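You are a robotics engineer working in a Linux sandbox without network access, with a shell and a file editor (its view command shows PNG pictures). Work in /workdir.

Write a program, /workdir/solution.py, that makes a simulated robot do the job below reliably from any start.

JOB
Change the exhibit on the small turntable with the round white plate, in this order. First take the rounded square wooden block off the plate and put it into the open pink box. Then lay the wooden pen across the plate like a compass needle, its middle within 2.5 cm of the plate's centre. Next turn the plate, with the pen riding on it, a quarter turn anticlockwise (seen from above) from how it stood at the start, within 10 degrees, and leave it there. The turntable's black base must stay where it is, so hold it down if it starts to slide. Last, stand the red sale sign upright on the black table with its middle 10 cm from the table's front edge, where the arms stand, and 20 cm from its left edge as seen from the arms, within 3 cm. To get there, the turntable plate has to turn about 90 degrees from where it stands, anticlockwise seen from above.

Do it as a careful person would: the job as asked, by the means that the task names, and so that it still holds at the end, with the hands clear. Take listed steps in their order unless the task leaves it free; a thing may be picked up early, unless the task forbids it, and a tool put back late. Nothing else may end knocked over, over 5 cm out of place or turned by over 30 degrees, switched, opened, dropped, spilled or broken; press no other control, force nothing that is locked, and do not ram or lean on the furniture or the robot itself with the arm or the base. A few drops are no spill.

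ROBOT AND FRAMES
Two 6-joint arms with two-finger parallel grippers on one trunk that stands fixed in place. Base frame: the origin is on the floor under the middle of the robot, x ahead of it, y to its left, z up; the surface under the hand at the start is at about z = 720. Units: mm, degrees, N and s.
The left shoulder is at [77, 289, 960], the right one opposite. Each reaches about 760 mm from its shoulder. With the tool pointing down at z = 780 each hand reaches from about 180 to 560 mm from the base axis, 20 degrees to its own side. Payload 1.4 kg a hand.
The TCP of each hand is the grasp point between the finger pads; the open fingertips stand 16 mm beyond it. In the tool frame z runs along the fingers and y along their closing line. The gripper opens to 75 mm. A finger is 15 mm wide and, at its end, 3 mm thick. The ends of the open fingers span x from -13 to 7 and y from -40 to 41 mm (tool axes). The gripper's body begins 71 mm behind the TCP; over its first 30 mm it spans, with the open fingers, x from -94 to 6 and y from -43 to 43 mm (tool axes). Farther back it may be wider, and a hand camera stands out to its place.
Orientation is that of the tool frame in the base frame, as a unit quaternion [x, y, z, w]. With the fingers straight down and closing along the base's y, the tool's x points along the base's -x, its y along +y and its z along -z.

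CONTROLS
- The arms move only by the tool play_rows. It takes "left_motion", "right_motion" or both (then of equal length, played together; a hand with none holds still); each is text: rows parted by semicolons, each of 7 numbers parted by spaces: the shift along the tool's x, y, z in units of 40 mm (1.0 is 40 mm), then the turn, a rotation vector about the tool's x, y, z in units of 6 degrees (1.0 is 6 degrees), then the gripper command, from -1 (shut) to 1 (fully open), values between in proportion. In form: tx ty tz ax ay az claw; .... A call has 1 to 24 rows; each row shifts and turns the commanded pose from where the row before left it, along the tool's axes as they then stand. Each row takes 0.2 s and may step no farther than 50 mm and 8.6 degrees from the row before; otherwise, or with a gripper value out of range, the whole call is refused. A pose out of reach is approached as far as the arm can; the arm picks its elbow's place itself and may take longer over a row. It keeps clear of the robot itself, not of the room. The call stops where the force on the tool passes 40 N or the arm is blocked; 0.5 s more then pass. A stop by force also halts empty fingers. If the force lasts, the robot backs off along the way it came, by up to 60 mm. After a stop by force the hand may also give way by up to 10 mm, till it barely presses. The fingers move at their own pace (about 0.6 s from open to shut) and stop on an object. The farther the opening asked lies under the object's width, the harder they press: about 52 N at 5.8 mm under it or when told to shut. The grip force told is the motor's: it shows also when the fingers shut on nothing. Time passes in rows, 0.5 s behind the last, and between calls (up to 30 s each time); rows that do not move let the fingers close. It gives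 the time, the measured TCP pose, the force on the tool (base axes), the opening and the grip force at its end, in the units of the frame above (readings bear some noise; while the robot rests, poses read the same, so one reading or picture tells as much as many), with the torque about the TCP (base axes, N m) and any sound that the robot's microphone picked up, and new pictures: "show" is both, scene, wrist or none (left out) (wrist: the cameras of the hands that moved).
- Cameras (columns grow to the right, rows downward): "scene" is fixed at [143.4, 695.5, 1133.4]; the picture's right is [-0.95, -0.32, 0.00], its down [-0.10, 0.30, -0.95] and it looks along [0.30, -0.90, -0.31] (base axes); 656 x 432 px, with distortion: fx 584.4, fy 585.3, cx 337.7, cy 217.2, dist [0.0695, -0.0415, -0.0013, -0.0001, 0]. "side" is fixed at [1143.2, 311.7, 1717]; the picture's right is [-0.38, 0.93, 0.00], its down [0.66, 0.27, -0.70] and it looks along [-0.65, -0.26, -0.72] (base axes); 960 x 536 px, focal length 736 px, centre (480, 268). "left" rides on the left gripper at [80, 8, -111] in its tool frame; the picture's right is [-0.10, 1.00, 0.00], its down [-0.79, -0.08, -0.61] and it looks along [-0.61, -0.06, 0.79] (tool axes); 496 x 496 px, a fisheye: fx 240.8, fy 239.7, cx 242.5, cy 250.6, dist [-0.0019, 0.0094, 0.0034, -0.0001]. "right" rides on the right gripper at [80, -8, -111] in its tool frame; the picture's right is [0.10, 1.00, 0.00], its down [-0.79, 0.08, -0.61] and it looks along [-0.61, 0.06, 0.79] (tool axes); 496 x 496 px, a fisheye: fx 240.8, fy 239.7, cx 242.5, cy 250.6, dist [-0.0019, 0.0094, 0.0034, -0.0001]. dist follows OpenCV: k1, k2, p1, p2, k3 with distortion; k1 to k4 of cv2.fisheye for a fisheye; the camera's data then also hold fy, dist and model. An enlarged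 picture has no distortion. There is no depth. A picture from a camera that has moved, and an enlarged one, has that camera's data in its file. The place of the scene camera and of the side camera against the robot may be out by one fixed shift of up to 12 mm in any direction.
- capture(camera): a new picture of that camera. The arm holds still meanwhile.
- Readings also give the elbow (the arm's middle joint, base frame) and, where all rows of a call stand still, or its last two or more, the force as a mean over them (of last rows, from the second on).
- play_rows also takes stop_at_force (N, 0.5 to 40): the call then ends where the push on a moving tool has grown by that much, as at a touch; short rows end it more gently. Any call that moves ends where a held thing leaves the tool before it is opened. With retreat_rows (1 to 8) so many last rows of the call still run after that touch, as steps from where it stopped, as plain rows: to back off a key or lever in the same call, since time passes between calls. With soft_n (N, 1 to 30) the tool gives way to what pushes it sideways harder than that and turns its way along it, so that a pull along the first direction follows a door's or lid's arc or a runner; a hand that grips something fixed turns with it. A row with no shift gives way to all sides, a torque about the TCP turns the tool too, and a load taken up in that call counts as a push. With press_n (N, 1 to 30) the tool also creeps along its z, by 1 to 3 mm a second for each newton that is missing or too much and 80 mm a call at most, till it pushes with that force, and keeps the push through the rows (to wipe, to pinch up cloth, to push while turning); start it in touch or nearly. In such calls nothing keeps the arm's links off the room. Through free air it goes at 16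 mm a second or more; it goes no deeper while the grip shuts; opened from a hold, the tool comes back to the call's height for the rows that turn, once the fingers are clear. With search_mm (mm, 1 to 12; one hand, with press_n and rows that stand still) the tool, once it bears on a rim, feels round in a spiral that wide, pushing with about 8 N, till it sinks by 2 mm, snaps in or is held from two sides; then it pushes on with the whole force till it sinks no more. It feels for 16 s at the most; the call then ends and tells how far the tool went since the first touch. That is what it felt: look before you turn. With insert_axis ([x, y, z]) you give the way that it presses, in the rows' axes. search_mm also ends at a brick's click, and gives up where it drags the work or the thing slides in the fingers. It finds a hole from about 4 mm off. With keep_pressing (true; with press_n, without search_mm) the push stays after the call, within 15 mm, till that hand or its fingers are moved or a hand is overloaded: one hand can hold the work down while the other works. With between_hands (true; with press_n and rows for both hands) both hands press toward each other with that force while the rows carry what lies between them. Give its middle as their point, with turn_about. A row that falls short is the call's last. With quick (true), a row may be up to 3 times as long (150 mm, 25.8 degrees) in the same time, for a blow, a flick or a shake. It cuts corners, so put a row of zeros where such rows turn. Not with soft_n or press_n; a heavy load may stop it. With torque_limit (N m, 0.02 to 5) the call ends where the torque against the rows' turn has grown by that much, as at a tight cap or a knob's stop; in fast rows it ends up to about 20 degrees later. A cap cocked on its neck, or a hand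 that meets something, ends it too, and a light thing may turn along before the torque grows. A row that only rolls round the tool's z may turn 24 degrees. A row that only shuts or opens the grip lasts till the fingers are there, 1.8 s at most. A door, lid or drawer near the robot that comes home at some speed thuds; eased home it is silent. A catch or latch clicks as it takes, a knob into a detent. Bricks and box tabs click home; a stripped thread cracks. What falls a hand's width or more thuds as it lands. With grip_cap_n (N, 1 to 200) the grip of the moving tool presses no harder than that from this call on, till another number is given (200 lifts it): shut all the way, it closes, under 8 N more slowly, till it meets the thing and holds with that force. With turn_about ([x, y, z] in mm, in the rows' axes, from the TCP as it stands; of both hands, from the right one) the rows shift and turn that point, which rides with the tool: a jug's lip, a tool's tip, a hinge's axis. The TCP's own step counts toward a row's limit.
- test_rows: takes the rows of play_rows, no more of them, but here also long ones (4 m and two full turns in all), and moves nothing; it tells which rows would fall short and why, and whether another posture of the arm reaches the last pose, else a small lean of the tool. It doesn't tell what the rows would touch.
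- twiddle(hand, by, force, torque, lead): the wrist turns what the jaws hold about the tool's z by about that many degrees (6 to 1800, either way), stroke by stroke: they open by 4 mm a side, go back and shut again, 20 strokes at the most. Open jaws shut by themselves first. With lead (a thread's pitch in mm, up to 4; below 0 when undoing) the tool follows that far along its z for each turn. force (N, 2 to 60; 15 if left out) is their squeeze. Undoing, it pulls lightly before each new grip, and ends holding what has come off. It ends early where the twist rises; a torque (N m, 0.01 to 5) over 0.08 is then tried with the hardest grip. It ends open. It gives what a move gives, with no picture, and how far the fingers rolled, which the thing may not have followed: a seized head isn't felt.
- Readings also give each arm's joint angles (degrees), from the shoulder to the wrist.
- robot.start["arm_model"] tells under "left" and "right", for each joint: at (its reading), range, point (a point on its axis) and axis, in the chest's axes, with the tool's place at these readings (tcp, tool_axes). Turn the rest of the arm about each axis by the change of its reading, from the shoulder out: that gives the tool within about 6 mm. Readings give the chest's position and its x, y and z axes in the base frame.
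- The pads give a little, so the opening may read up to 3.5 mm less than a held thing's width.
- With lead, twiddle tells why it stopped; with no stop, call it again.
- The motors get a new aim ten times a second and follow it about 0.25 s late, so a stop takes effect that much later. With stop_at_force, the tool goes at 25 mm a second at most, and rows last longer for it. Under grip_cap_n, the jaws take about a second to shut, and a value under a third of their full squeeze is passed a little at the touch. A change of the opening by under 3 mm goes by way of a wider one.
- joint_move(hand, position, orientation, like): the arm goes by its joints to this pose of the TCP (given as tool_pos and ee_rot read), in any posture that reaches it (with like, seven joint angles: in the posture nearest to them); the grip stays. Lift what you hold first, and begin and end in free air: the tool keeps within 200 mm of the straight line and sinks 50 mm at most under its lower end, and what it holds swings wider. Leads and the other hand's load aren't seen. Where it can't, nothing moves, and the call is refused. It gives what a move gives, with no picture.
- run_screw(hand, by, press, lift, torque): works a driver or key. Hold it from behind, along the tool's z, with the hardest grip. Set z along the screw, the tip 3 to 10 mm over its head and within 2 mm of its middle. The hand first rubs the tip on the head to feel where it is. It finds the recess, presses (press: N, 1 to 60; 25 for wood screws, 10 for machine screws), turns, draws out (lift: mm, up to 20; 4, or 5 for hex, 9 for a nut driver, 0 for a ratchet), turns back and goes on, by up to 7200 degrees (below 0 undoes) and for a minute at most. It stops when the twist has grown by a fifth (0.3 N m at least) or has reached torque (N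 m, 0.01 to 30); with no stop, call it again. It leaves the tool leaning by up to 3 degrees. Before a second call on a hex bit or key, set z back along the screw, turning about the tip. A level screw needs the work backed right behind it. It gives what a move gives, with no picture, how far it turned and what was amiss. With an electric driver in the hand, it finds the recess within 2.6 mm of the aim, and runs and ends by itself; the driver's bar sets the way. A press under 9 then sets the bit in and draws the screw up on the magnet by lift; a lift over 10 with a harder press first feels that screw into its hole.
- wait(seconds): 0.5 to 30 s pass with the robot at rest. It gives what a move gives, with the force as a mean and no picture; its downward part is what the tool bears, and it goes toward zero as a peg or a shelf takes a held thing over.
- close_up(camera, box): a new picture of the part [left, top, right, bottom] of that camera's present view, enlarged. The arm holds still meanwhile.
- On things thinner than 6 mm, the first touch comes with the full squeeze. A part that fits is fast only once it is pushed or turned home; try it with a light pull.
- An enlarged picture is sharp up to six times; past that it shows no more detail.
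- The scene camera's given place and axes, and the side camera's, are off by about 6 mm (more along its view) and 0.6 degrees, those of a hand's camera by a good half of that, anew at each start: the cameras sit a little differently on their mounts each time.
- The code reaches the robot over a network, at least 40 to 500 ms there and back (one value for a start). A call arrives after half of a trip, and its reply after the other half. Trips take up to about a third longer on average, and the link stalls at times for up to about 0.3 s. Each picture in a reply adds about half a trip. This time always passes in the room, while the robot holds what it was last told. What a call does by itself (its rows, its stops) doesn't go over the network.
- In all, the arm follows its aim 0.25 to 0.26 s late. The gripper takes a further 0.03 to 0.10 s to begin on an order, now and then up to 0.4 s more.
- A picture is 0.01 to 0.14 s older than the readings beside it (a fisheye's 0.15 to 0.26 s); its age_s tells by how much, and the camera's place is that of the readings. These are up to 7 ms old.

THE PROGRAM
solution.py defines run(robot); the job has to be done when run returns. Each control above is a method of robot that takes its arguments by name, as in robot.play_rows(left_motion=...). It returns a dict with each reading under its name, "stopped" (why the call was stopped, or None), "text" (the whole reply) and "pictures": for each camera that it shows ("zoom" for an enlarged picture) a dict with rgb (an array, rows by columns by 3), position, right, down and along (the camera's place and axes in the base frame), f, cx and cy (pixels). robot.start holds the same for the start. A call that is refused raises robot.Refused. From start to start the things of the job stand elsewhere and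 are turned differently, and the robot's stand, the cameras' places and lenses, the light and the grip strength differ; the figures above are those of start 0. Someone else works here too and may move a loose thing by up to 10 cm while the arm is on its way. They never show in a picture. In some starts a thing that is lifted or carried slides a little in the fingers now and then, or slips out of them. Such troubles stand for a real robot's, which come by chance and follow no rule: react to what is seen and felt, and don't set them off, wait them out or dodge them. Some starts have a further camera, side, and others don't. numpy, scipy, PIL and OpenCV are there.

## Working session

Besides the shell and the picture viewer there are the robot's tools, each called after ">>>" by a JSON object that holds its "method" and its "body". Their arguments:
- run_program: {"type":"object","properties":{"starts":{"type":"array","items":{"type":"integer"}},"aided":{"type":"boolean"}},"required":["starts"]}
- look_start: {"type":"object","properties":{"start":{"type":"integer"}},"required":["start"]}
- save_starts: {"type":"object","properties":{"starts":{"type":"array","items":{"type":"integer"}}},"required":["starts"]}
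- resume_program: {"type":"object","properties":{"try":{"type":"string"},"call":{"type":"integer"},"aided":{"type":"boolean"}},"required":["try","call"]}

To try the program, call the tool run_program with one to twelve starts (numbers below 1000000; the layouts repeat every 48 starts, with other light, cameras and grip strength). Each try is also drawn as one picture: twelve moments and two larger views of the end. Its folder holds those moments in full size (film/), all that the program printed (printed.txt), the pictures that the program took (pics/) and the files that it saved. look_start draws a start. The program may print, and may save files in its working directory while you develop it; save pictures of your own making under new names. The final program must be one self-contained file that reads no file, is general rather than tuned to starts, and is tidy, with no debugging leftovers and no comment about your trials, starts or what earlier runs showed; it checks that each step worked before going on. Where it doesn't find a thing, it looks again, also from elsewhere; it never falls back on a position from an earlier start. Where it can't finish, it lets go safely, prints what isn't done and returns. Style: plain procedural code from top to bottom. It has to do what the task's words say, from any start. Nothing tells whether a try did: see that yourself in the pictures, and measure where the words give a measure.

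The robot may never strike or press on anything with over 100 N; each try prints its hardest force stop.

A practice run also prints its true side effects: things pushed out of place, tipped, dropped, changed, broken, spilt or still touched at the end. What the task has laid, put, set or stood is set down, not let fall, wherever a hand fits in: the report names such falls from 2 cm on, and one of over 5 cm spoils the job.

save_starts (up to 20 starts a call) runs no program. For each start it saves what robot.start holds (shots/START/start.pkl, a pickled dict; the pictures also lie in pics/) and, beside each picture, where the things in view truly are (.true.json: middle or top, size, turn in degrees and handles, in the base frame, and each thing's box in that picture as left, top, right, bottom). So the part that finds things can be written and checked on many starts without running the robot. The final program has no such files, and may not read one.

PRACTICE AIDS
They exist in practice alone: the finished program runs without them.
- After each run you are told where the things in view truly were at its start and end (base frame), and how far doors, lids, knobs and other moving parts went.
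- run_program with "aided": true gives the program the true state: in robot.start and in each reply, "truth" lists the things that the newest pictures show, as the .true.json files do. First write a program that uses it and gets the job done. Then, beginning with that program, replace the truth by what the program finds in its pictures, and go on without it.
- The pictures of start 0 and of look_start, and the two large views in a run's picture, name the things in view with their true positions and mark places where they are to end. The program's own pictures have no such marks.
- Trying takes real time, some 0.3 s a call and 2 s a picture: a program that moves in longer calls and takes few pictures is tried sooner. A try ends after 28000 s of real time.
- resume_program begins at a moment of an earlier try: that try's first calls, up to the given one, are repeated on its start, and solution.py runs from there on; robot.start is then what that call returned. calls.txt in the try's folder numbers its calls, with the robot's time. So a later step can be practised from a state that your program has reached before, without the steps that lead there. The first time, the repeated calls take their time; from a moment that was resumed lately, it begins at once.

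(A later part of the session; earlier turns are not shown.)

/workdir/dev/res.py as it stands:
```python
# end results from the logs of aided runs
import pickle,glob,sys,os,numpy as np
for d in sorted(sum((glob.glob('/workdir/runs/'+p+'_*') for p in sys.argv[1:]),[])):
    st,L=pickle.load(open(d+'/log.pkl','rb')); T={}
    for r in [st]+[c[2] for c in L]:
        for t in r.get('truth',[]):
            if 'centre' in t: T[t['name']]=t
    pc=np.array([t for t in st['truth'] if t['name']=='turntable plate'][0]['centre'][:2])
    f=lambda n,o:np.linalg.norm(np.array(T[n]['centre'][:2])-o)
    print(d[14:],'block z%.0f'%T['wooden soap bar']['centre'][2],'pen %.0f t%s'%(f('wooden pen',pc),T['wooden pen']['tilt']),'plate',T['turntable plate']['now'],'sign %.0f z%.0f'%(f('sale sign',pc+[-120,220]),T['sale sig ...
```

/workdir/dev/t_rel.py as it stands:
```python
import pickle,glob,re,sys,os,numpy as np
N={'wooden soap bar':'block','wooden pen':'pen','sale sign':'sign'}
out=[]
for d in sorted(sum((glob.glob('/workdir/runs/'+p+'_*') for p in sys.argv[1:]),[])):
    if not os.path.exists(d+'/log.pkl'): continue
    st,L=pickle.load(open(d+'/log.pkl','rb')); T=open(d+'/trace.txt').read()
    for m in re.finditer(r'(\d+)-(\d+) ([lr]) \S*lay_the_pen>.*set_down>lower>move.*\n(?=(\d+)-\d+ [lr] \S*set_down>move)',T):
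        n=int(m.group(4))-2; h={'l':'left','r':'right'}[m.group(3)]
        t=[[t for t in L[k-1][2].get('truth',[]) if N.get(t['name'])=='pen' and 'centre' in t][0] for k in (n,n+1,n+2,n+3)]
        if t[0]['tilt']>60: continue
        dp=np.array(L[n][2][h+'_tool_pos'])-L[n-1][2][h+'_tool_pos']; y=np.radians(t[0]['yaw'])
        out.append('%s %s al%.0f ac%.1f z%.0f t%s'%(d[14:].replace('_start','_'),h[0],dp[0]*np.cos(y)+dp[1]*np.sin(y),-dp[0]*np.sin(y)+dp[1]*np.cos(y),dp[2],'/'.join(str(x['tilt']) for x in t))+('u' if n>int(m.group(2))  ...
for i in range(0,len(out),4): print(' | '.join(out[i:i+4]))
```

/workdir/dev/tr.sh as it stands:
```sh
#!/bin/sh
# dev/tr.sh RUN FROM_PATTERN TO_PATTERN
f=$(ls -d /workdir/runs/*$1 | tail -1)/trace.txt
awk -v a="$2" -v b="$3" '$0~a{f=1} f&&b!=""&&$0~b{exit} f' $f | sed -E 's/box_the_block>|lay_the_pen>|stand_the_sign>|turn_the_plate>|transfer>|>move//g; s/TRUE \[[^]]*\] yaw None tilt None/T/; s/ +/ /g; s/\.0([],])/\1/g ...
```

>>> {"method": "run_program", "body": {"starts": [116,122,131,133,134,135,136,137,138,139,140,141], "aided": true}}

```text
start 116: the program ran to its end; ended at 225 s after 124 calls; force stops 0; side effects: none; picture: runs/024_start116/film.png
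truly, at the start (base frame, mm): wooden soap bar middle [480.0, -110.0, 782.0], turned -90.0 degrees; gift box top [454.0, -396.0, 724.0], turned -62.0 degrees; wooden pen middle [402.0, 202.0, 741.0], turned 0.0 degrees; show turntable top top [480.0, -100.0, 762.0], turned -90.0 degrees; turntable plate middle [480.0, -100.0, 758.0], turned to 0.0 degrees (shut 0.0, open 360.0); sale sign middle [592.0, 112.0, 805.0], turned -90.0 degrees; display table front strip top [405.0, -350.0, 720.0], turned -90.0 degrees; show turntable middle [461.0, -100.0, 736.0], turned -90.0 degrees; turntable key middle [368.0, -100.0, 745.0], slid to -0.0 (shut 0.0, open 3.0); gift box middle [454.0, -396.0, 746.0], turned -62.0 degrees
truly, at the end (base frame, mm): wooden soap bar middle [453.0, -399.0, 743.0], turned 172.0 degrees; gift box top [454.0, -396.0, 724.0], turned -62.0 degrees; wooden pen middle [477.0, -103.0, 783.0], turned 42.0 degrees; show turntable top top [480.0, -100.0, 762.0], turned 0.0 degrees; turntable plate middle [480.0, -100.0, 758.0], turned to 90.4 degrees (shut 0.0, open 360.0); sale sign middle [361.0, 117.0, 805.0], turned -90.0 degrees; display table front strip top [405.0, -350.0, 720.0], turned -90.0 degrees; show turntable middle [461.0, -100.0, 736.0], turned -90.0 degrees; gift box middle [454.0, -396.0, 746.0], turned -62.0 degrees; turntable key middle [368.0, -100.0, 745.0], slid to -0.0 (shut 0.0, open 3.0)
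truly, parts that move: turntable plate turns from 0 (shut) to 360 (open) degrees: 0 at the start, -4.4 to 90.4 on the way, 90.4 at the end; turntable key slides from 0 (shut) to 3 (open) mm: -0 at the start, -0 to -0 on the way, -0 at the end; near case latch turns from 0 (shut) to 176 (open) degrees: 176 at the start, 176 to 176 on the way, 176 at the end; near stay arm turns from -4 (shut) to 175 (open) degrees: -0 at the start, -0 to -0 on the way, -0 at the end
done
calls 124 pictures 32 cpu 20

start 122: the program ran to its end; ended at 199 s after 134 calls; force stops 0; side effects: none; picture: runs/024_start122/film.png
truly, at the start (base frame, mm): wooden soap bar middle [430.0, -110.0, 782.0], turned -90.0 degrees; gift box top [333.0, -340.0, 724.0], turned 159.0 degrees; wooden pen middle [316.0, 102.0, 741.0], turned 0.0 degrees; show turntable top top [430.0, -100.0, 762.0], turned -90.0 degrees; turntable plate middle [430.0, -100.0, 758.0], turned to 0.0 degrees (shut 0.0, open 360.0); sale sign middle [641.0, -66.0, 805.0], turned -90.0 degrees; display table front strip top [355.0, -350.0, 720.0], turned -90.0 degrees; show turntable middle [411.0, -100.0, 736.0], turned -90.0 degrees; turntable key middle [318.0, -100.0, 745.0], slid to -0.0 (shut 0.0, open 3.0); gift box middle [333.0, -340.0, 746.0], turned 159.0 degrees; near case latch middle [683.0, -374.0, 888.0], turned to 176.0 degrees (shut 0.0, open 176.0)
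truly, at the end (base frame, mm): wooden soap bar middle [332.0, -342.0, 743.0], turned 172.0 degrees; gift box top [333.0, -340.0, 724.0], turned 159.0 degrees; wooden pen middle [434.0, -98.0, 783.0], turned -135.0 degrees; show turntable top top [430.0, -100.0, 762.0], turned 1.0 degrees; turntable plate middle [430.0, -100.0, 758.0], turned to 91.3 degrees (shut 0.0, open 360.0); sale sign middle [306.0, 109.0, 805.0], turned -89.0 degrees; display table front strip top [355.0, -350.0, 720.0], turned -90.0 degrees; show turntable middle [411.0, -100.0, 736.0], turned -90.0 degrees; gift box middle [333.0, -340.0, 746.0], turned 159.0 degrees; turntable key middle [318.0, -100.0, 745.0], slid to -0.0 (shut 0.0, open 3.0); near case latch middle [683.0, -374.0, 888.0], turned to 176.0 degrees (shut 0.0, open 176.0)
truly, parts that move: turntable plate turns from 0 (shut) to 360 (open) degrees: 0 at the start, -8.3 to 91.3 on the way, 91.3 at the end; turntable key slides from 0 (shut) to 3 (open) mm: -0 at the start, -0 to -0 on the way, -0 at the end; near case latch turns from 0 (shut) to 176 (open) degrees: 176 at the start, 176 to 176 on the way, 176 at the end
done
calls 134 pictures 33 cpu 20

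start 131: the program ran to its end; ended at 259 s after 170 calls; force stops 0; side effects: none; picture: runs/024_start131/film.png
truly, at the start (base frame, mm): wooden soap bar middle [430.0, -60.0, 782.0], turned -90.0 degrees; gift box top [386.0, -402.0, 724.0], turned 98.0 degrees; wooden pen middle [320.0, 173.0, 741.0], turned 0.0 degrees; show turntable top top [430.0, -50.0, 762.0], turned -90.0 degrees; turntable plate middle [430.0, -50.0, 758.0], turned to 0.0 degrees (shut 0.0, open 360.0); sale sign middle [674.0, -43.0, 805.0], turned -90.0 degrees; display table front strip top [355.0, -300.0, 720.0], turned -90.0 degrees; show turntable middle [411.0, -50.0, 736.0], turned -90.0 degrees; turntable key middle [318.0, -50.0, 745.0], slid to -0.0 (shut 0.0, open 3.0); gift box middle [386.0, -402.0, 746.0], turned 98.0 degrees; near case latch middle [683.0, -324.0, 888.0], turned to 176.0 degrees (shut 0.0, open 176.0)
truly, at the end (base frame, mm): wooden soap bar middle [386.0, -402.0, 743.0], turned 170.0 degrees; gift box top [386.0, -402.0, 724.0], turned 99.0 degrees; wooden pen middle [432.0, -49.0, 783.0], turned -71.0 degrees; show turntable top top [430.0, -50.0, 762.0], turned -1.0 degrees; turntable plate middle [430.0, -50.0, 758.0], turned to 89.1 degrees (shut 0.0, open 360.0); sale sign middle [315.0, 174.0, 805.0], turned -90.0 degrees; display table front strip top [355.0, -300.0, 720.0], turned -90.0 degrees; show turntable middle [411.0, -50.0, 736.0], turned -90.0 degrees; gift box middle [386.0, -402.0, 746.0], turned 99.0 degrees; turntable key middle [318.0, -50.0, 745.0], slid to -0.0 (shut 0.0, open 3.0); near case latch middle [683.0, -324.0, 888.0], turned to 176.0 degrees (shut 0.0, open 176.0); near stay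 arm middle [538.0, -694.0, 982.0], turned to -0.0 degrees (shut -4.0, open 175.0)
truly, parts that move: turntable plate turns from 0 (shut) to 360 (open) degrees: 0 at the start, -0.1 to 89.2 on the way, 89.1 at the end; turntable key slides from 0 (shut) to 3 (open) mm: -0 at the start, -0 to -0 on the way, -0 at the end; near case latch turns from 0 (shut) to 176 (open) degrees: 176 at the start, 176 to 176 on the way, 176 at the end; near stay arm turns from -4 (shut) to 175 (open) degrees: -0 at the start, -0 to -0 on the way, -0 at the end
setback: the sign isn't at its place
done
calls 170 pictures 41 cpu 30

start 133: the program ran to its end; ended at 218 s after 130 calls; force stops 0; side effects: none; picture: runs/024_start133/film.png
truly, at the start (base frame, mm): wooden soap bar middle [480.0, -110.0, 782.0], turned -90.0 degrees; gift box top [425.0, -419.0, 724.0], turned 0.0 degrees; wooden pen middle [492.0, 141.0, 741.0], turned 0.0 degrees; show turntable top top [480.0, -100.0, 762.0], turned -90.0 degrees; turntable plate middle [480.0, -100.0, 758.0], turned to 0.0 degrees (shut 0.0, open 360.0); sale sign middle [627.0, 60.0, 805.0], turned -90.0 degrees; display table front strip top [405.0, -350.0, 720.0], turned -90.0 degrees; show turntable middle [461.0, -100.0, 736.0], turned -90.0 degrees; turntable key middle [368.0, -100.0, 745.0], slid to -0.0 (shut 0.0, open 3.0); gift box middle [425.0, -419.0, 746.0], turned 0.0 degrees; near case latch middle [733.0, -374.0, 888.0], turned to 176.0 degrees (shut 0.0, open 176.0)
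truly, at the end (base frame, mm): wooden soap bar middle [423.0, -420.0, 743.0], turned 170.0 degrees; gift box top [425.0, -419.0, 724.0], turned 0.0 degrees; wooden pen middle [479.0, -101.0, 783.0], turned 46.0 degrees; show turntable top top [480.0, -100.0, 762.0], turned 1.0 degrees; turntable plate middle [480.0, -100.0, 758.0], turned to 91.1 degrees (shut 0.0, open 360.0); sale sign middle [362.0, 121.0, 805.0], turned -90.0 degrees; display table front strip top [405.0, -350.0, 720.0], turned -90.0 degrees; show turntable middle [461.0, -100.0, 736.0], turned -90.0 degrees; gift box middle [425.0, -419.0, 746.0], turned 0.0 degrees; turntable key middle [368.0, -100.0, 745.0], slid to -0.0 (shut 0.0, open 3.0); near case latch middle [733.0, -374.0, 888.0], turned to 176.0 degrees (shut 0.0, open 176.0)
truly, parts that move: turntable plate turns from 0 (shut) to 360 (open) degrees: 0 at the start, -4.5 to 91.1 on the way, 91.1 at the end; turntable key slides from 0 (shut) to 3 (open) mm: -0 at the start, -0 to -0 on the way, -0 at the end; near case latch turns from 0 (shut) to 176 (open) degrees: 176 at the start, 176 to 176 on the way, 176 at the end; near stay arm turns from -4 (shut) to 175 (open) degrees: -0 at the start, -0 to -0 on the way, -0 at the end
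no print match
no print match
done
calls 130 pictures 32 cpu 20

start 134: the program ran to its end; ended at 194 s after 132 calls; force stops 0; side effects: none; picture: runs/024_start134/film.png
truly, at the start (base frame, mm): wooden soap bar middle [430.0, -60.0, 782.0], turned -90.0 degrees; gift box top [304.0, -391.0, 724.0], turned 163.0 degrees; wooden pen middle [458.0, 76.0, 741.0], turned 0.0 degrees; show turntable top top [430.0, -50.0, 762.0], turned -90.0 degrees; turntable plate middle [430.0, -50.0, 758.0], turned to 0.0 degrees (shut 0.0, open 360.0); sale sign middle [559.0, 187.0, 805.0], turned -90.0 degrees; display table front strip top [355.0, -300.0, 720.0], turned -90.0 degrees; show turntable middle [411.0, -50.0, 736.0], turned -90.0 degrees; turntable key middle [318.0, -50.0, 745.0], slid to -0.0 (shut 0.0, open 3.0); gift box middle [304.0, -391.0, 746.0], turned 163.0 degrees; near case latch middle [683.0, -324.0, 888.0], turned to 176.0 degrees (shut 0.0, open 176.0)
truly, at the end (base frame, mm): wooden soap bar middle [303.0, -392.0, 743.0], turned -147.0 degrees; gift box top [304.0, -391.0, 724.0], turned 163.0 degrees; wooden pen middle [428.0, -52.0, 783.0], turned 46.0 degrees; show turntable top top [430.0, -50.0, 762.0], turned -2.0 degrees; turntable plate middle [430.0, -50.0, 758.0], turned to 88.2 degrees (shut 0.0, open 360.0); sale sign middle [311.0, 171.0, 805.0], turned -90.0 degrees; display table front strip top [355.0, -300.0, 720.0], turned -90.0 degrees; show turntable middle [411.0, -50.0, 736.0], turned -90.0 degrees; gift box middle [304.0, -391.0, 746.0], turned 163.0 degrees; turntable key middle [318.0, -50.0, 745.0], slid to -0.0 (shut 0.0, open 3.0); near case latch middle [683.0, -324.0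, 888.0], turned to 176.0 degrees (shut 0.0, open 176.0); near stay arm middle [538.0, -694.0, 982.0], turned to -0.0 degrees (shut -4.0, open 175.0)
truly, parts that move: turntable plate turns from 0 (shut) to 360 (open) degrees: 0 at the start, -5.9 to 88.5 on the way, 88.2 at the end; turntable key slides from 0 (shut) to 3 (open) mm: -0 at the start, -0 to -0 on the way, -0 at the end; near case latch turns from 0 (shut) to 176 (open) degrees: 176 at the start, 176 to 176 on the way, 176 at the end; near stay arm turns from -4 (shut) to 175 (open) degrees: -0 at the start, -0 to -0 on the way, -0 at the end
done
calls 132 pictures 34 cpu 24

start 135: the program ran to its end; ended at 181 s after 125 calls; force stops 0; side effects: none; picture: runs/024_start135/film.png
truly, at the start (base frame, mm): wooden soap bar middle [430.0, -10.0, 782.0], turned -90.0 degrees; gift box top [420.0, -356.0, 724.0], turned 72.0 degrees; wooden pen middle [329.0, 235.0, 741.0], turned 0.0 degrees; show turntable top top [430.0, 0.0, 762.0], turned -90.0 degrees; turntable plate middle [430.0, 0.0, 758.0], turned to 0.0 degrees (shut 0.0, open 360.0); sale sign middle [659.0, 113.0, 805.0], turned -90.0 degrees; display table front strip top [355.0, -250.0, 720.0], turned -90.0 degrees; show turntable middle [411.0, 0.0, 736.0], turned -90.0 degrees; turntable key middle [318.0, 0.0, 745.0], slid to -0.0 (shut 0.0, open 3.0); gift box middle [420.0, -356.0, 746.0], turned 72.0 degrees; near case latch middle [683.0, -274.0, 888.0], turned to 176.0 degrees (shut 0.0, open 176.0)
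truly, at the end (base frame, mm): wooden soap bar middle [418.0, -357.0, 743.0], turned 176.0 degrees; gift box top [420.0, -356.0, 724.0], turned 72.0 degrees; wooden pen middle [431.0, -1.0, 783.0], turned 45.0 degrees; show turntable top top [430.0, 0.0, 762.0], turned -4.0 degrees; turntable plate middle [430.0, 0.0, 758.0], turned to 86.3 degrees (shut 0.0, open 360.0); sale sign middle [314.0, 229.0, 805.0], turned -80.0 degrees; display table front strip top [355.0, -250.0, 720.0], turned -90.0 degrees; show turntable middle [411.0, 0.0, 736.0], turned -90.0 degrees; gift box middle [420.0, -356.0, 746.0], turned 72.0 degrees; near case latch middle [683.0, -274.0, 888.0], turned to 176.0 degrees (shut 0.0, open 176.0); turntable key middle [318.0, 0.0, 745.0], slid to -0.0 (shut 0.0, open 3.0); near stay arm middle [538.0, -644.0, 982.0], turned to -0.0 degrees (shut -4.0, open 175.0); wooden perfume bottle middle [656.0, -604.0, 928.0], turned 92.0 degrees; large wooden spanner middle [737.0, -468.0, 931.0], turned 1.0 degrees
truly, parts that move: turntable plate turns from 0 (shut) to 360 (open) degrees: 0 at the start, -2.2 to 86.3 on the way, 86.3 at the end; turntable key slides from 0 (shut) to 3 (open) mm: -0 at the start, -0 to -0 on the way, -0 at the end; near case latch turns from 0 (shut) to 176 (open) degrees: 176 at the start, 176 to 176 on the way, 176 at the end; near stay arm turns from -4 (shut) to 175 (open) degrees: -0 at the start, -0 to -0 on the way, -0 at the end
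done
calls 125 pictures 34 cpu 19

start 136: the program ran to its end; ended at 266 s after 158 calls; force stops 0; side effects: none; picture: runs/024_start136/film.png
truly, at the start (base frame, mm): wooden soap bar middle [430.0, -110.0, 782.0], turned -90.0 degrees; gift box top [422.0, -367.0, 724.0], turned -70.0 degrees; wooden pen middle [465.0, 77.0, 741.0], turned 0.0 degrees; show turntable top top [430.0, -100.0, 762.0], turned -90.0 degrees; turntable plate middle [430.0, -100.0, 758.0], turned to 0.0 degrees (shut 0.0, open 360.0); sale sign middle [694.0, -14.0, 805.0], turned -90.0 degrees; display table front strip top [355.0, -350.0, 720.0], turned -90.0 degrees; show turntable middle [411.0, -100.0, 736.0], turned -90.0 degrees; turntable key middle [318.0, -100.0, 745.0], slid to -0.0 (shut 0.0, open 3.0); gift box middle [422.0, -367.0, 746.0], turned -70.0 degrees; near case latch middle [683.0, -374.0, 888.0], turned to 176.0 degrees (shut 0.0, open 176.0)
truly, at the end (base frame, mm): wooden soap bar middle [422.0, -367.0, 743.0], turned 176.0 degrees; gift box top [422.0, -367.0, 724.0], turned -70.0 degrees; wooden pen middle [430.0, -104.0, 783.0], turned 45.0 degrees; show turntable top top [430.0, -100.0, 762.0], turned -2.0 degrees; turntable plate middle [430.0, -100.0, 758.0], turned to 87.9 degrees (shut 0.0, open 360.0); sale sign middle [313.0, 122.0, 805.0], turned -90.0 degrees; display table front strip top [355.0, -350.0, 720.0], turned -90.0 degrees; show turntable middle [411.0, -100.0, 736.0], turned -90.0 degrees; gift box middle [422.0, -367.0, 746.0], turned -70.0 degrees; turntable key middle [318.0, -100.0, 745.0], slid to -0.0 (shut 0.0, open 3.0); near case latch middle [683.0, -374.0, 888.0], turned to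 176.0 degrees (shut 0.0, open 176.0)
truly, parts that move: turntable plate turns from 0 (shut) to 360 (open) degrees: 0 at the start, -2.5 to 87.9 on the way, 87.9 at the end; turntable key slides from 0 (shut) to 3 (open) mm: -0 at the start, -0 to -0 on the way, -0 at the end; near case latch turns from 0 (shut) to 176 (open) degrees: 176 at the start, 176 to 176 on the way, 176 at the end; near stay arm turns from -4 (shut) to 175 (open) degrees: -0 at the start, -0 to -0 on the way, -0 at the end
no print match
no print match
setback: the sign isn't at its place
no print match
done
calls 158 pictures 38 cpu 26

start 137: the program ran to its end; ended at 295 s after 190 calls; force stops 0; side effects: none; picture: runs/024_start137/film.png
truly, at the start (base frame, mm): wooden soap bar middle [480.0, -10.0, 782.0], turned -90.0 degrees; gift box top [402.0, -287.0, 724.0], turned 71.0 degrees; wooden pen middle [390.0, 202.0, 741.0], turned 0.0 degrees; show turntable top top [480.0, 0.0, 762.0], turned -90.0 degrees; turntable plate middle [480.0, 0.0, 758.0], turned to 0.0 degrees (shut 0.0, open 360.0); sale sign middle [751.0, 138.0, 805.0], turned -90.0 degrees; display table front strip top [405.0, -250.0, 720.0], turned -90.0 degrees; show turntable middle [461.0, 0.0, 736.0], turned -90.0 degrees; turntable key middle [368.0, 0.0, 745.0], slid to -0.0 (shut 0.0, open 3.0); gift box middle [402.0, -287.0, 746.0], turned 71.0 degrees
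truly, at the end (base frame, mm): wooden soap bar middle [406.0, -286.0, 743.0], turned -179.0 degrees; gift box top [406.0, -287.0, 724.0], turned 71.0 degrees; wooden pen middle [481.0, 1.0, 783.0], turned 52.0 degrees; show turntable top top [480.0, 0.0, 762.0], turned -2.0 degrees; turntable plate middle [480.0, 0.0, 758.0], turned to 87.6 degrees (shut 0.0, open 360.0); sale sign middle [361.0, 227.0, 805.0], turned -89.0 degrees; display table front strip top [405.0, -250.0, 720.0], turned -90.0 degrees; show turntable middle [461.0, 0.0, 736.0], turned -90.0 degrees; gift box middle [406.0, -287.0, 746.0], turned 71.0 degrees; turntable key middle [368.0, 0.0, 745.0], slid to -0.0 (shut 0.0, open 3.0); near case latch middle [733.0, -274.0, 888.0], turned to 176.0 degrees (shut 0.0, open 176.0); near stay arm middle [588.0, -644.0, 982.0], turned to -0.0 degrees (shut -4.0, open 175.0)
truly, parts that move: turntable plate turns from 0 (shut) to 360 (open) degrees: 0 at the start, -5.5 to 87.6 on the way, 87.6 at the end; turntable key slides from 0 (shut) to 3 (open) mm: -0 at the start, -0 to -0 on the way, -0 at the end; near case latch turns from 0 (shut) to 176 (open) degrees: 176 at the start, 176 to 176 on the way, 176 at the end; near stay arm turns from -4 (shut) to 175 (open) degrees: -0 at the start, -0 to -0 on the way, -0 at the end
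setback: the fingers missed the block
setback: the sign isn't at its place
done
calls 190 pictures 44 cpu 25

start 138: the program ran to its end; ended at 228 s after 157 calls; force stops 0; side effects: none; picture: runs/024_start138/film.png
truly, at the start (base frame, mm): wooden soap bar middle [430.0, -60.0, 782.0], turned -90.0 degrees; gift box top [400.0, -289.0, 724.0], turned 112.0 degrees; wooden pen middle [315.0, 175.0, 741.0], turned 0.0 degrees; show turntable top top [430.0, -50.0, 762.0], turned -90.0 degrees; turntable plate middle [430.0, -50.0, 758.0], turned to 0.0 degrees (shut 0.0, open 360.0); sale sign middle [729.0, 70.0, 805.0], turned -90.0 degrees; display table front strip top [355.0, -300.0, 720.0], turned -90.0 degrees; show turntable middle [411.0, -50.0, 736.0], turned -90.0 degrees; turntable key middle [318.0, -50.0, 745.0], slid to -0.0 (shut 0.0, open 3.0); gift box middle [400.0, -289.0, 746.0], turned 112.0 degrees; near case latch middle [683.0, -324.0, 888.0], turned to 176.0 degrees (shut 0.0, open 176.0)
truly, at the end (base frame, mm): wooden soap bar middle [400.0, -291.0, 743.0], turned -180.0 degrees; gift box top [400.0, -289.0, 724.0], turned 112.0 degrees; wooden pen middle [433.0, -52.0, 783.0], turned -65.0 degrees; show turntable top top [430.0, -50.0, 762.0], turned -3.0 degrees; turntable plate middle [430.0, -50.0, 758.0], turned to 87.3 degrees (shut 0.0, open 360.0); sale sign middle [313.0, 174.0, 805.0], turned -91.0 degrees; display table front strip top [355.0, -300.0, 720.0], turned -90.0 degrees; show turntable middle [411.0, -50.0, 736.0], turned -90.0 degrees; gift box middle [400.0, -289.0, 746.0], turned 112.0 degrees; turntable key middle [318.0, -50.0, 745.0], slid to -0.0 (shut 0.0, open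 3.0); near case latch middle [683.0, -324.0, 888.0], turned to 176.0 degrees (shut 0.0, open 176.0); near stay arm middle [538.0, -694.0, 982.0], turned to -0.0 degrees (shut -4.0, open 175.0)
truly, parts that move: turntable plate turns from 0 (shut) to 360 (open) degrees: 0 at the start, -1.8 to 87.3 on the way, 87.3 at the end; turntable key slides from 0 (shut) to 3 (open) mm: -0 at the start, -0 to -0 on the way, -0 at the end; near case latch turns from 0 (shut) to 176 (open) degrees: 176 at the start, 176 to 176 on the way, 176 at the end; near stay arm turns from -4 (shut) to 175 (open) degrees: -0 at the start, -0 to -0 on the way, -0 at the end
setback: the sign isn't at its place
done
calls 157 pictures 38 cpu 24

start 139: the program ran to its end; ended at 253 s after 147 calls; force stops 0; side effects: none; picture: runs/024_start139/film.png
truly, at the start (base frame, mm): wooden soap bar middle [430.0, -60.0, 782.0], turned -90.0 degrees; gift box top [299.0, -295.0, 724.0], turned -33.0 degrees; wooden pen middle [464.0, 152.0, 741.0], turned 0.0 degrees; show turntable top top [430.0, -50.0, 762.0], turned -90.0 degrees; turntable plate middle [430.0, -50.0, 758.0], turned to 0.0 degrees (shut 0.0, open 360.0); sale sign middle [663.0, -64.0, 805.0], turned -90.0 degrees; display table front strip top [355.0, -300.0, 720.0], turned -90.0 degrees; show turntable middle [411.0, -50.0, 736.0], turned -90.0 degrees; turntable key middle [318.0, -50.0, 745.0], slid to -0.0 (shut 0.0, open 3.0); gift box middle [299.0, -295.0, 746.0], turned -33.0 degrees; near case latch middle [683.0, -324.0, 888.0], turned to 176.0 degrees (shut 0.0, open 176.0)
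truly, at the end (base frame, mm): wooden soap bar middle [299.0, -296.0, 743.0], turned -122.0 degrees; gift box top [299.0, -295.0, 724.0], turned -33.0 degrees; wooden pen middle [425.0, -51.0, 783.0], turned 45.0 degrees; show turntable top top [430.0, -50.0, 762.0], turned 1.0 degrees; turntable plate middle [430.0, -50.0, 758.0], turned to 90.8 degrees (shut 0.0, open 360.0); sale sign middle [319.0, 167.0, 805.0], turned -84.0 degrees; display table front strip top [355.0, -300.0, 720.0], turned -90.0 degrees; show turntable middle [411.0, -50.0, 736.0], turned -90.0 degrees; gift box middle [299.0, -295.0, 746.0], turned -33.0 degrees; turntable key middle [318.0, -50.0, 745.0], slid to -0.0 (shut 0.0, open 3.0); near case latch middle [683.0, -324.0, 888.0], turned to 176.0 degrees (shut 0.0, open 176.0); near stay arm middle [538.0, -694.0, 982.0], turned to -0.0 degrees (shut -4.0, open 175.0)
truly, parts that move: turntable plate turns from 0 (shut) to 360 (open) degrees: 0 at the start, -7.1 to 90.9 on the way, 90.8 at the end; turntable key slides from 0 (shut) to 3 (open) mm: -0 at the start, -0 to -0 on the way, -0 at the end; near case latch turns from 0 (shut) to 176 (open) degrees: 176 at the start, 176 to 176 on the way, 176 at the end; near stay arm turns from -4 (shut) to 175 (open) degrees: -0 at the start, -0 to -0 on the way, -0 at the end
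setback: the fingers missed the block
done
calls 147 pictures 37 cpu 25

start 140: the program ran to its end; ended at 234 s after 161 calls; force stops 0; side effects: none; picture: runs/024_start140/film.png
truly, at the start (base frame, mm): wooden soap bar middle [480.0, -10.0, 782.0], turned -90.0 degrees; gift box top [526.0, -183.0, 724.0], turned -6.0 degrees; wooden pen middle [446.0, 205.0, 741.0], turned 0.0 degrees; show turntable top top [480.0, 0.0, 762.0], turned -90.0 degrees; turntable plate middle [480.0, 0.0, 758.0], turned to 0.0 degrees (shut 0.0, open 360.0); sale sign middle [738.0, 226.0, 805.0], turned -90.0 degrees; display table front strip top [405.0, -250.0, 720.0], turned -90.0 degrees; show turntable middle [461.0, 0.0, 736.0], turned -90.0 degrees; turntable key middle [368.0, 0.0, 745.0], slid to -0.0 (shut 0.0, open 3.0); gift box middle [526.0, -183.0, 746.0], turned -6.0 degrees
truly, at the end (base frame, mm): wooden soap bar middle [523.0, -185.0, 743.0], turned -173.0 degrees; gift box top [526.0, -183.0, 724.0], turned -6.0 degrees; wooden pen middle [480.0, 1.0, 783.0], turned 46.0 degrees; show turntable top top [480.0, 0.0, 762.0], turned 1.0 degrees; turntable plate middle [480.0, 0.0, 758.0], turned to 91.2 degrees (shut 0.0, open 360.0); sale sign middle [359.0, 219.0, 805.0], turned -89.0 degrees; display table front strip top [405.0, -250.0, 720.0], turned -90.0 degrees; show turntable middle [461.0, 0.0, 736.0], turned -90.0 degrees; gift box middle [526.0, -183.0, 746.0], turned -6.0 degrees; turntable key middle [368.0, 0.0, 745.0], slid to -0.0 (shut 0.0, open 3.0); near case latch middle [733.0, -274.0, 888.0], turned to 176.0 degrees (shut 0.0, open 176.0); near stay arm middle [588.0, -644.0, 982.0], turned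 to -0.0 degrees (shut -4.0, open 175.0)
truly, parts that move: turntable plate turns from 0 (shut) to 360 (open) degrees: 0 at the start, -6.6 to 91.8 on the way, 91.2 at the end; turntable key slides from 0 (shut) to 3 (open) mm: -0 at the start, -0 to -0 on the way, -0 at the end; near case latch turns from 0 (shut) to 176 (open) degrees: 176 at the start, 176 to 176 on the way, 176 at the end; near stay arm turns from -4 (shut) to 175 (open) degrees: -0 at the start, -0 to -0 on the way, -0 at the end
setback: the sign isn't at its place
done
calls 161 pictures 38 cpu 25

start 141: the program ran to its end; ended at 180 s after 112 calls; force stops 0; side effects: none; picture: runs/024_start141/film.png
truly, at the start (base frame, mm): wooden soap bar middle [430.0, -60.0, 782.0], turned -90.0 degrees; gift box top [379.0, -405.0, 724.0], turned -124.0 degrees; wooden pen middle [371.0, 123.0, 741.0], turned 0.0 degrees; show turntable top top [430.0, -50.0, 762.0], turned -90.0 degrees; turntable plate middle [430.0, -50.0, 758.0], turned to 0.0 degrees (shut 0.0, open 360.0); sale sign middle [612.0, -20.0, 805.0], turned -90.0 degrees; display table front strip top [355.0, -300.0, 720.0], turned -90.0 degrees; show turntable middle [411.0, -50.0, 736.0], turned -90.0 degrees; turntable key middle [318.0, -50.0, 745.0], slid to -0.0 (shut 0.0, open 3.0); gift box middle [379.0, -405.0, 746.0], turned -124.0 degrees; near case latch middle [683.0, -324.0, 888.0], turned to 176.0 degrees (shut 0.0, open 176.0)
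truly, at the end (base frame, mm): wooden soap bar middle [373.0, -405.0, 743.0], turned 173.0 degrees; gift box top [379.0, -405.0, 724.0], turned -124.0 degrees; wooden pen middle [427.0, -51.0, 783.0], turned 37.0 degrees; show turntable top top [430.0, -50.0, 762.0], turned 2.0 degrees; turntable plate middle [430.0, -50.0, 758.0], turned to 92.0 degrees (shut 0.0, open 360.0); sale sign middle [311.0, 161.0, 805.0], turned -88.0 degrees; display table front strip top [355.0, -300.0, 720.0], turned -90.0 degrees; show turntable middle [411.0, -50.0, 736.0], turned -90.0 degrees; gift box middle [379.0, -405.0, 746.0], turned -124.0 degrees; turntable key middle [318.0, -50.0, 745.0], slid to -0.0 (shut 0.0, open 3.0); near case latch middle [683.0, -324.0, 888.0], turned to 176.0 degrees (shut 0.0, open 176.0); near stay arm middle [538.0, -694.0, 982.0], turned to -0.0 degrees (shut -4.0, open 175.0)
truly, parts that move: turntable plate turns from 0 (shut) to 360 (open) degrees: 0 at the start, -0.4 to 92 on the way, 92 at the end; turntable key slides from 0 (shut) to 3 (open) mm: -0 at the start, -0 to -0 on the way, -0 at the end; near case latch turns from 0 (shut) to 176 (open) degrees: 176 at the start, 176 to 176 on the way, 176 at the end; near stay arm turns from -4 (shut) to 175 (open) degrees: -0 at the start, -0 to -0 on the way, -0 at the end
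done
calls 112 pictures 30 cpu 18
```

```bash
cd /workdir; python3 dev/score.py 024; python3 dev/t_rel.py 024 | tail -45; python3 dev/res.py 024
```

```text
024_start116 | b2 p0 s0
024_start122 | b1 p2 s0
024_start131 | b2 p5 s2 s0
024_start133 | b2 p0 s0
024_start134 | b2 p0 s0 | plate@24 q0.94 off61 | plate@33 q0.98 off51 | no sign@88 q0.00 | no sign@90 q0.00
024_start135 | b1 p0 s1
024_start136 | b2 p1 s2 s0
024_start137 | b2 p0 s2 s0
024_start138 | b1 p6 s1 s0
024_start139 | b1 p0 s2
024_start140 | b1 p1 s1 s0 | plate@36 q0.99 off33 | plate@131 q0.91 off33
024_start141 | b2 p3 s1
024_116 l al0 ac0.2 z1 t0/0/0/0u | 024_122 r al1 ac2.0 z-0 t2/0/0/0u | 024_131 l al1 ac-1.5 z-2 t5/0/0/0u | 024_133 l al-1 ac0.6 z-1 t0/0/0/0u
024_134 l al0 ac-0.3 z0 t0/0/0/0u | 024_135 l al-0 ac0.2 z0 t0/0/0/0u | 024_136 l al4 ac-0.7 z0 t1/0/0/0u | 024_137 l al-3 ac-0.3 z-3 t0/0/0/0u
024_138 l al1 ac-4.1 z-4 t6/3/0/0u | 024_139 l al5 ac0.6 z-1 t0/0/0/0u | 024_140 l al-1 ac-0.1 z-1 t1/0/0/0u | 024_141 l al-0 ac-0.1 z-0 t2/0/0/0u
024_start116 block z743 pen 4 t0 plate 90.4 sign 3 z805
024_start122 block z743 pen 4 t0 plate 91.3 sign 12 z805
024_start131 block z743 pen 2 t0 plate 89.1 sign 6 z805
024_start133 block z743 pen 1 t0 plate 91.1 sign 2 z805
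024_start134 block z743 pen 3 t0 plate 88.2 sign 1 z805
024_start135 block z743 pen 1 t0 plate 86.3 sign 10 z805
024_start136 block z743 pen 4 t0 plate 87.9 sign 4 z805
024_start137 block z743 pen 1 t0 plate 87.6 sign 7 z805
024_start138 block z743 pen 4 t0 plate 87.3 sign 5 z805
024_start139 block z743 pen 5 t0 plate 90.8 sign 9 z805
024_start140 block z743 pen 1 t0 plate 91.2 sign 1 z805
024_start141 block z743 pen 3 t0 plate 92.0 sign 9 z805
```

View /workdir/runs/024_start136/film.png

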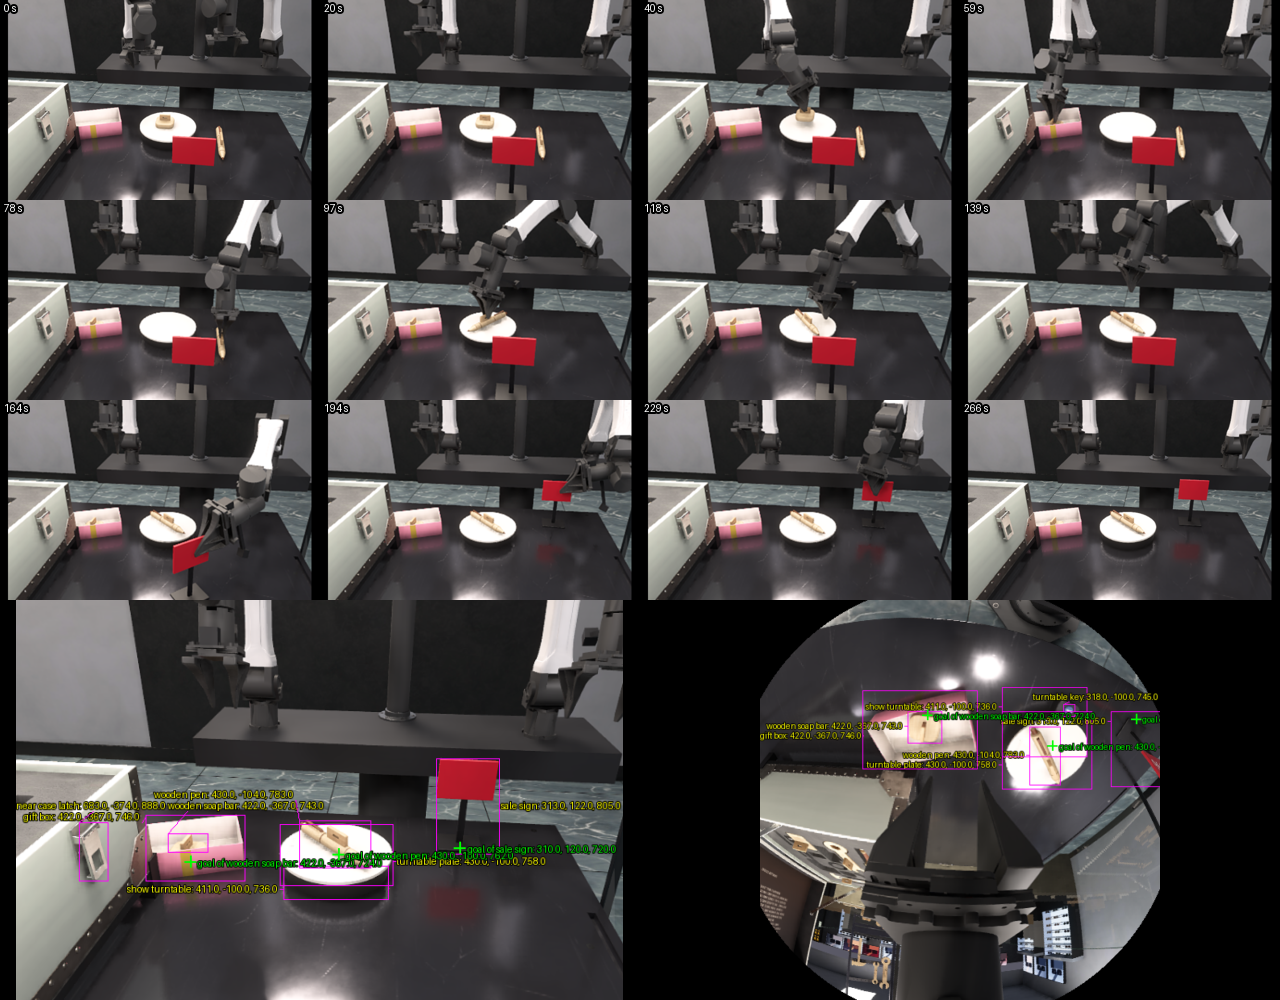

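```bash
cd /workdir; for s in 133 136; do echo == $s; grep -n -B5 "print" runs/024_start$s/trace.txt | grep -E "plate q|pen q|print" | cut -c1-170; done; echo; grep -A4 -E "^(24|33) LOOK" runs/024_start134/trace.txt | cut -c1-200; grep -A4 -E "^(36|131) LOOK" runs/024_start140/trace.txt | cut -c1-200; grep -c "print None" runs/0{18,19,20,21,22,24}*/trace.txt | grep -v ":0"
```

```text
== 133
94-    plate q0.98 at [ 480.9 -111.8  762. ] yaw 0 tilt 0  TRUE [480.0, -100.0, 758.0] yaw None tilt None -0.5
95-    pen q0.95 at [ 482.9 -114.7  762. ] yaw -45 tilt 0  TRUE [479.0, -100.0, 783.0] yaw -46.0 tilt 0 
97:    print -1.0
100-    plate q0.98 at [ 480.3 -112.4  762. ] yaw 0 tilt 0  TRUE [480.0, -100.0, 758.0] yaw None tilt None -0.5
101-    pen q0.95 at [ 482.1 -115.   762. ] yaw -45 tilt 0  TRUE [479.0, -100.0, 783.0] yaw -46.0 tilt 0 
103:    print -1.0
112-    plate q0.97 at [ 480.8 -112.1  762. ] yaw 0 tilt 0  TRUE [480.0, -100.0, 758.0] yaw None tilt None 82.1
113-    pen q0.91 at [ 481.4 -114.8  762. ] yaw 38 tilt 0  TRUE [479.0, -101.0, 783.0] yaw 37.0 tilt 0 
115:    print 81.0
125-    plate q0.97 at [ 481.1 -112.1  762. ] yaw 0 tilt 0  TRUE [480.0, -100.0, 758.0] yaw None tilt None 91.1
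126-    pen q0.90 at [ 481.9 -114.8  762. ] yaw 47 tilt 0  TRUE [479.0, -101.0, 783.0] yaw 46.0 tilt 0 
128:    print None
177-    plate q0.91 at [ 480.4 -112.6  762. ] yaw 0 tilt 0  TRUE [480.0, -100.0, 758.0] yaw None tilt None 91.1
178-    pen q0.88 at [ 481.4 -115.3  762. ] yaw 47 tilt 0  TRUE [479.0, -101.0, 783.0] yaw 46.0 tilt 0 
180:    print None
== 136
93-    plate q0.99 at [ 428.2 -106.5  762. ] yaw -0 tilt 0  TRUE [430.0, -100.0, 758.0] yaw None tilt None 1.8
94-    pen q0.94 at [ 426.1 -109.2  762. ] yaw -44 tilt 0  TRUE [426.0, -101.0, 783.0] yaw -41.0 tilt 0 
96:    print 2.0
99-    plate q0.99 at [ 428.5 -106.1  762. ] yaw -0 tilt 0  TRUE [430.0, -100.0, 758.0] yaw None tilt None 1.8
100-    pen q0.94 at [ 425.9 -108.6  762. ] yaw -43 tilt 0  TRUE [426.0, -101.0, 783.0] yaw -41.0 tilt 0 
102:    print 1.5
111-    plate q0.98 at [ 426.4 -108.2  762. ] yaw -0 tilt 0  TRUE [430.0, -100.0, 758.0] yaw None tilt None 76.8
112-    pen q0.91 at [ 426.4 -114.1  762. ] yaw 32 tilt 0  TRUE [429.0, -104.0, 783.0] yaw 34.0 tilt 0 
114:    print None
123-    plate q0.98 at [ 426.1 -108.2  762. ] yaw -0 tilt 0  TRUE [430.0, -100.0, 758.0] yaw None tilt None 87.9
124-    pen q0.93 at [ 427.  -113.8  762. ] yaw 43 tilt 0  TRUE [430.0, -104.0, 783.0] yaw 45.0 tilt 0 
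126:    print None
218-    plate q0.96 at [ 428.2 -106.9  762. ] yaw 0 tilt 0  TRUE [430.0, -100.0, 758.0] yaw None tilt None 87.9
219-    pen q0.91 at [ 429.2 -112.6  762. ] yaw 43 tilt 0  TRUE [430.0, -104.0, 783.0] yaw 45.0 tilt 0 
221:    print None

24 LOOK box_the_block>transfer>carry
    held q0.76/0.95 [ 296.1 -398.4  800.3] yaw 34 tilt 2 change [-4.2 -0.9  1.9  0.3  2.4  0.3] TRUE ([300.0, -378.0, 824.0], -144.0, 6)
    plate q0.94 at [ 421.5 -110.   762. ] yaw -0 tilt 0  TRUE [430.0, -50.0, 758.0] yaw None tilt None 0.0
    box q0.87 at [ 298.2 -412.3  720. ] yaw 161 tilt 0  TRUE [304.0, -391.0, 746.0] yaw 163.0 tilt 0 
    level [-9.8  0.8  3.3]
--
33 LOOK box_the_block>locate
    plate q0.98 at [ 423.6 -100.9  762. ] yaw -0 tilt 0  TRUE [430.0, -50.0, 758.0] yaw None tilt None 0.0
    box q0.95 at [ 297.6 -412.7  720. ] yaw 161 tilt 0  TRUE [304.0, -391.0, 746.0] yaw 163.0 tilt 0 
    block q0.73 at [ 297.2 -413.2  724. ] yaw 32 tilt 0  TRUE [303.0, -392.0, 743.0] yaw -147.0 tilt 0 
    level [-9.5  1.2  3.9]
36 LOOK lay_the_pen>transfer>find>locate
    plate q0.99 at [506.5  20.1 762. ] yaw 0 tilt 0  TRUE [480.0, 0.0, 758.0] yaw None tilt None 0.1
    pen q0.98 at [458.9 217.8 720. ] yaw 6 tilt 0  TRUE [446.0, 205.0, 741.0] yaw 0.0 tilt 0 
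    level [ 7.   2.3 -2.8]
37-38 l lay_the_pen>transfer>pick_up>advance>move 11 [451 217 836] y6 p20 err [-2.9  1.9 -3.2] 0.6 gap 75.0 F [ 3 -1 -2]
--
131 LOOK stand_the_sign>transfer>find>locate
    plate q0.91 at [505.6  21.1 762. ] yaw -0 tilt 0  TRUE [480.0, 0.0, 758.0] yaw None tilt None 91.2
    sign q0.97 at [364.7 211.8 720. ] yaw 99 tilt 0  TRUE [353.0, 209.0, 805.0] yaw -87.0 tilt 0 
    level [ 6.2  2.  -2.7]
133-134 l stand_the_sign>transfer>pick_up>advance>move 9 [277 220 958] y-81 p15 err [ 1.3  0.4 -0.2] 0.3 gap 75.0 F [1 2 1]
runs/018_start76/trace.txt:2
runs/019_start85/trace.txt:2
runs/020_start100/trace.txt:1
runs/022_start114/trace.txt:3
runs/024_start133/trace.txt:2
runs/024_start136/trace.txt:3
```

```bash
cd /workdir; cat dev/t_slide.py | head -40; dev/tr.sh 024_start133 'box_the_block' 'lay_the_pen' | cut -c1-190 | head -50
```

```text
import os
exec(open('/workdir/dev/rl.py').read().split("if __name__")[0])
cnt={}
for d in sorted(sum((glob.glob('/workdir/runs/'+p+'_*') for p in sys.argv[1:]),[])):
    if not os.path.exists(d+'/log.pkl'): continue
    st,L=pickle.load(open(d+'/log.pkl','rb')); prev=None; t0=0
    for n,(name,kw,r) in enumerate(L,1):
        if name!='play_rows': continue
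        h='left' if 'left_motion' in kw else 'right'; T=tool_of(r,h); shut=float(kw[h+'_motion'].split()[-1])<-0.99
        tr={NAMES[t['name']]:t for t in r.get('truth',[]) if NAMES.get(t['name']) in('block','pen','sign') and 'centre' in t}
        if not shut: prev=None; continue
        if prev is None:
            if r[h+'_finger_gap']<3: continue
            nm=min(tr,key=lambda k:np.linalg.norm(np.array(tr[k]['centre'][:2])-T[:2,3])); t0=r['clock']; z0=T[2,3]; cnt[nm]=cnt.get(nm,0)+1
        else: nm=prev[0]
        if nm not in tr: continue
        dz=tr[nm]['centre'][2]-T[2,3]; cur=(nm,dz,tr[nm]['tilt'],r['clock'],T)
        if prev and (dz-prev[1]<-7 or tr[nm]['tilt']-prev[2]>5 or r[h+'_finger_gap']<3):
            print(d[14:],n,nm,'dz %.0f'%(dz-prev[1]),'tilt',prev[2],tr[nm]['tilt'],'gap',r[h+'_finger_gap'],'t %.1f-%.1f'%(prev[3]-t0,r['clock']-t0),'lift %.0f'%(T[2,3]-z0),'F',r[h+'_gripper_force'])
        prev=cur if r[h+'_finger_gap']>=3 else None
print(cnt)
12-12 l find>take_over>park>travel 1 [320 310 980] y0 p15 err [ 1.1 -2.8 2.3] 0.5 gap 75.1 F [-3 -2 -3]13 L; plate q0.99 at [ 481.5 -108.7 762. ] T 0.0; box q0.91 at [ 429.4 -422.6 720. ] ya
14 L; plate q0.99 at [ 481.6 -108.8 762. ] T 0.0; block q0.84 at [ 487.9 -114. 762. ] yaw 92 tilt 0 TRUE [480, -110, 782] yaw -90.0 tilt 0 ; level [ 2. -0.6 -1.9]
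15-16 r pick_up>advance 14 [ 489 -135 872] y92 p35 err [-0.6 0.4 -1.8] 0.4 gap 75.1 F [-4 -1 0]
17 L; plate q0.94 at [482.4 -98.1 762. ] T 0.0; block q0.88 at [ 481.9 -101. 762. ] yaw 91 tilt 0 TRUE [480, -110, 782] yaw -90.0 tilt 0 ; level [ 1.2 -0.8 -1.9]
18-18 r pick_up 1 [ 482 -108 826] y91 p35 err [0.7 0.5 0.9] 0.2 gap 37.7 F [ 1 -1 1]
19-19 r pick_up 1 [ 482 -108 801] y91 p35 err [-0.5 1. 0.5] 0.2 gap 37.7 F [0 0 1]
21-21 r pick_up 1 [ 481 -107 835] y91 p35 err [-0.5 -0.6 -1.6] 0.7 gap 6.1 F [ 5 1 -2]
22 L; held q0.70/0.88 [ 481.6 -102.1 797.1] yaw 91 tilt 3 change [-0.4 -0.6 1.7 0.5 2.5 0.2] TRUE ([480, -110, 815], -89, 1); plate q0.88 at [482.8 -97.8 762. ] T 0.1; level [-1.4 -1. -1.8]
23-25 r carry>advance 16 [ 423 -419 835] y-9 p38 err [ 1.7 -0.1 -0.1] 0.2 gap 6.1 F [-3 2 0]
26 L; held q0.89/0.93 [ 430.2 -422.6 798.9] yaw -9 tilt 0 change [-1. -0.1 0. 0. -0. 0.6] TRUE ([421, -420, 823], 171, 1); plate q0.99 at [ 479.1 -109.4 762. ] T 0.1; box q0.99 at [ 430. -42
27-27 r set_down 1 [ 424 -418 774] y-10 p38 err [ 0.2 -0.5 0.9] 0.4 gap 6.1 F [-1 -1 1]
28-28 r set_down>lower 1 [ 424 -418 770] y-10 p38 err [-0.1 0.1 0.3] 0.3 gap 6.1 F [ 0 -1 1]
29-29 r set_down>lower 1 [ 424 -418 765] y-10 p38 err [-0.4 0.6 -0.7] 0.3 gap 6.1 F [1 0 1]
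30-30 r set_down>lower 1 [ 424 -418 759] y-10 p38 err [ 0.9 -0.5 1. ] 0.3 gap 6.1 F [-2 0 2]
32-32 r set_down 1 [ 427 -419 767] y-10 p38 err [ 1.6 -1.6 1.6] 0.2 gap 35.7 F [-1 1 -2]
33-33 r set_down 1 [ 423 -419 846] y-10 p38 err [-0.6 0.9 -0.8] 0.2 gap 35.7 F [ 2 0 -2]
34 L; plate q0.99 at [ 481.9 -107.8 762. ] T 0.1; box q0.99 at [ 430.2 -421.3 720. ] yaw -0 tilt 0 TRUE [425, -419, 746] yaw 0.0 tilt 0 ; block q0.91 at [ 431.1 -422.9 724. ] yaw -10 tilt 0 
```

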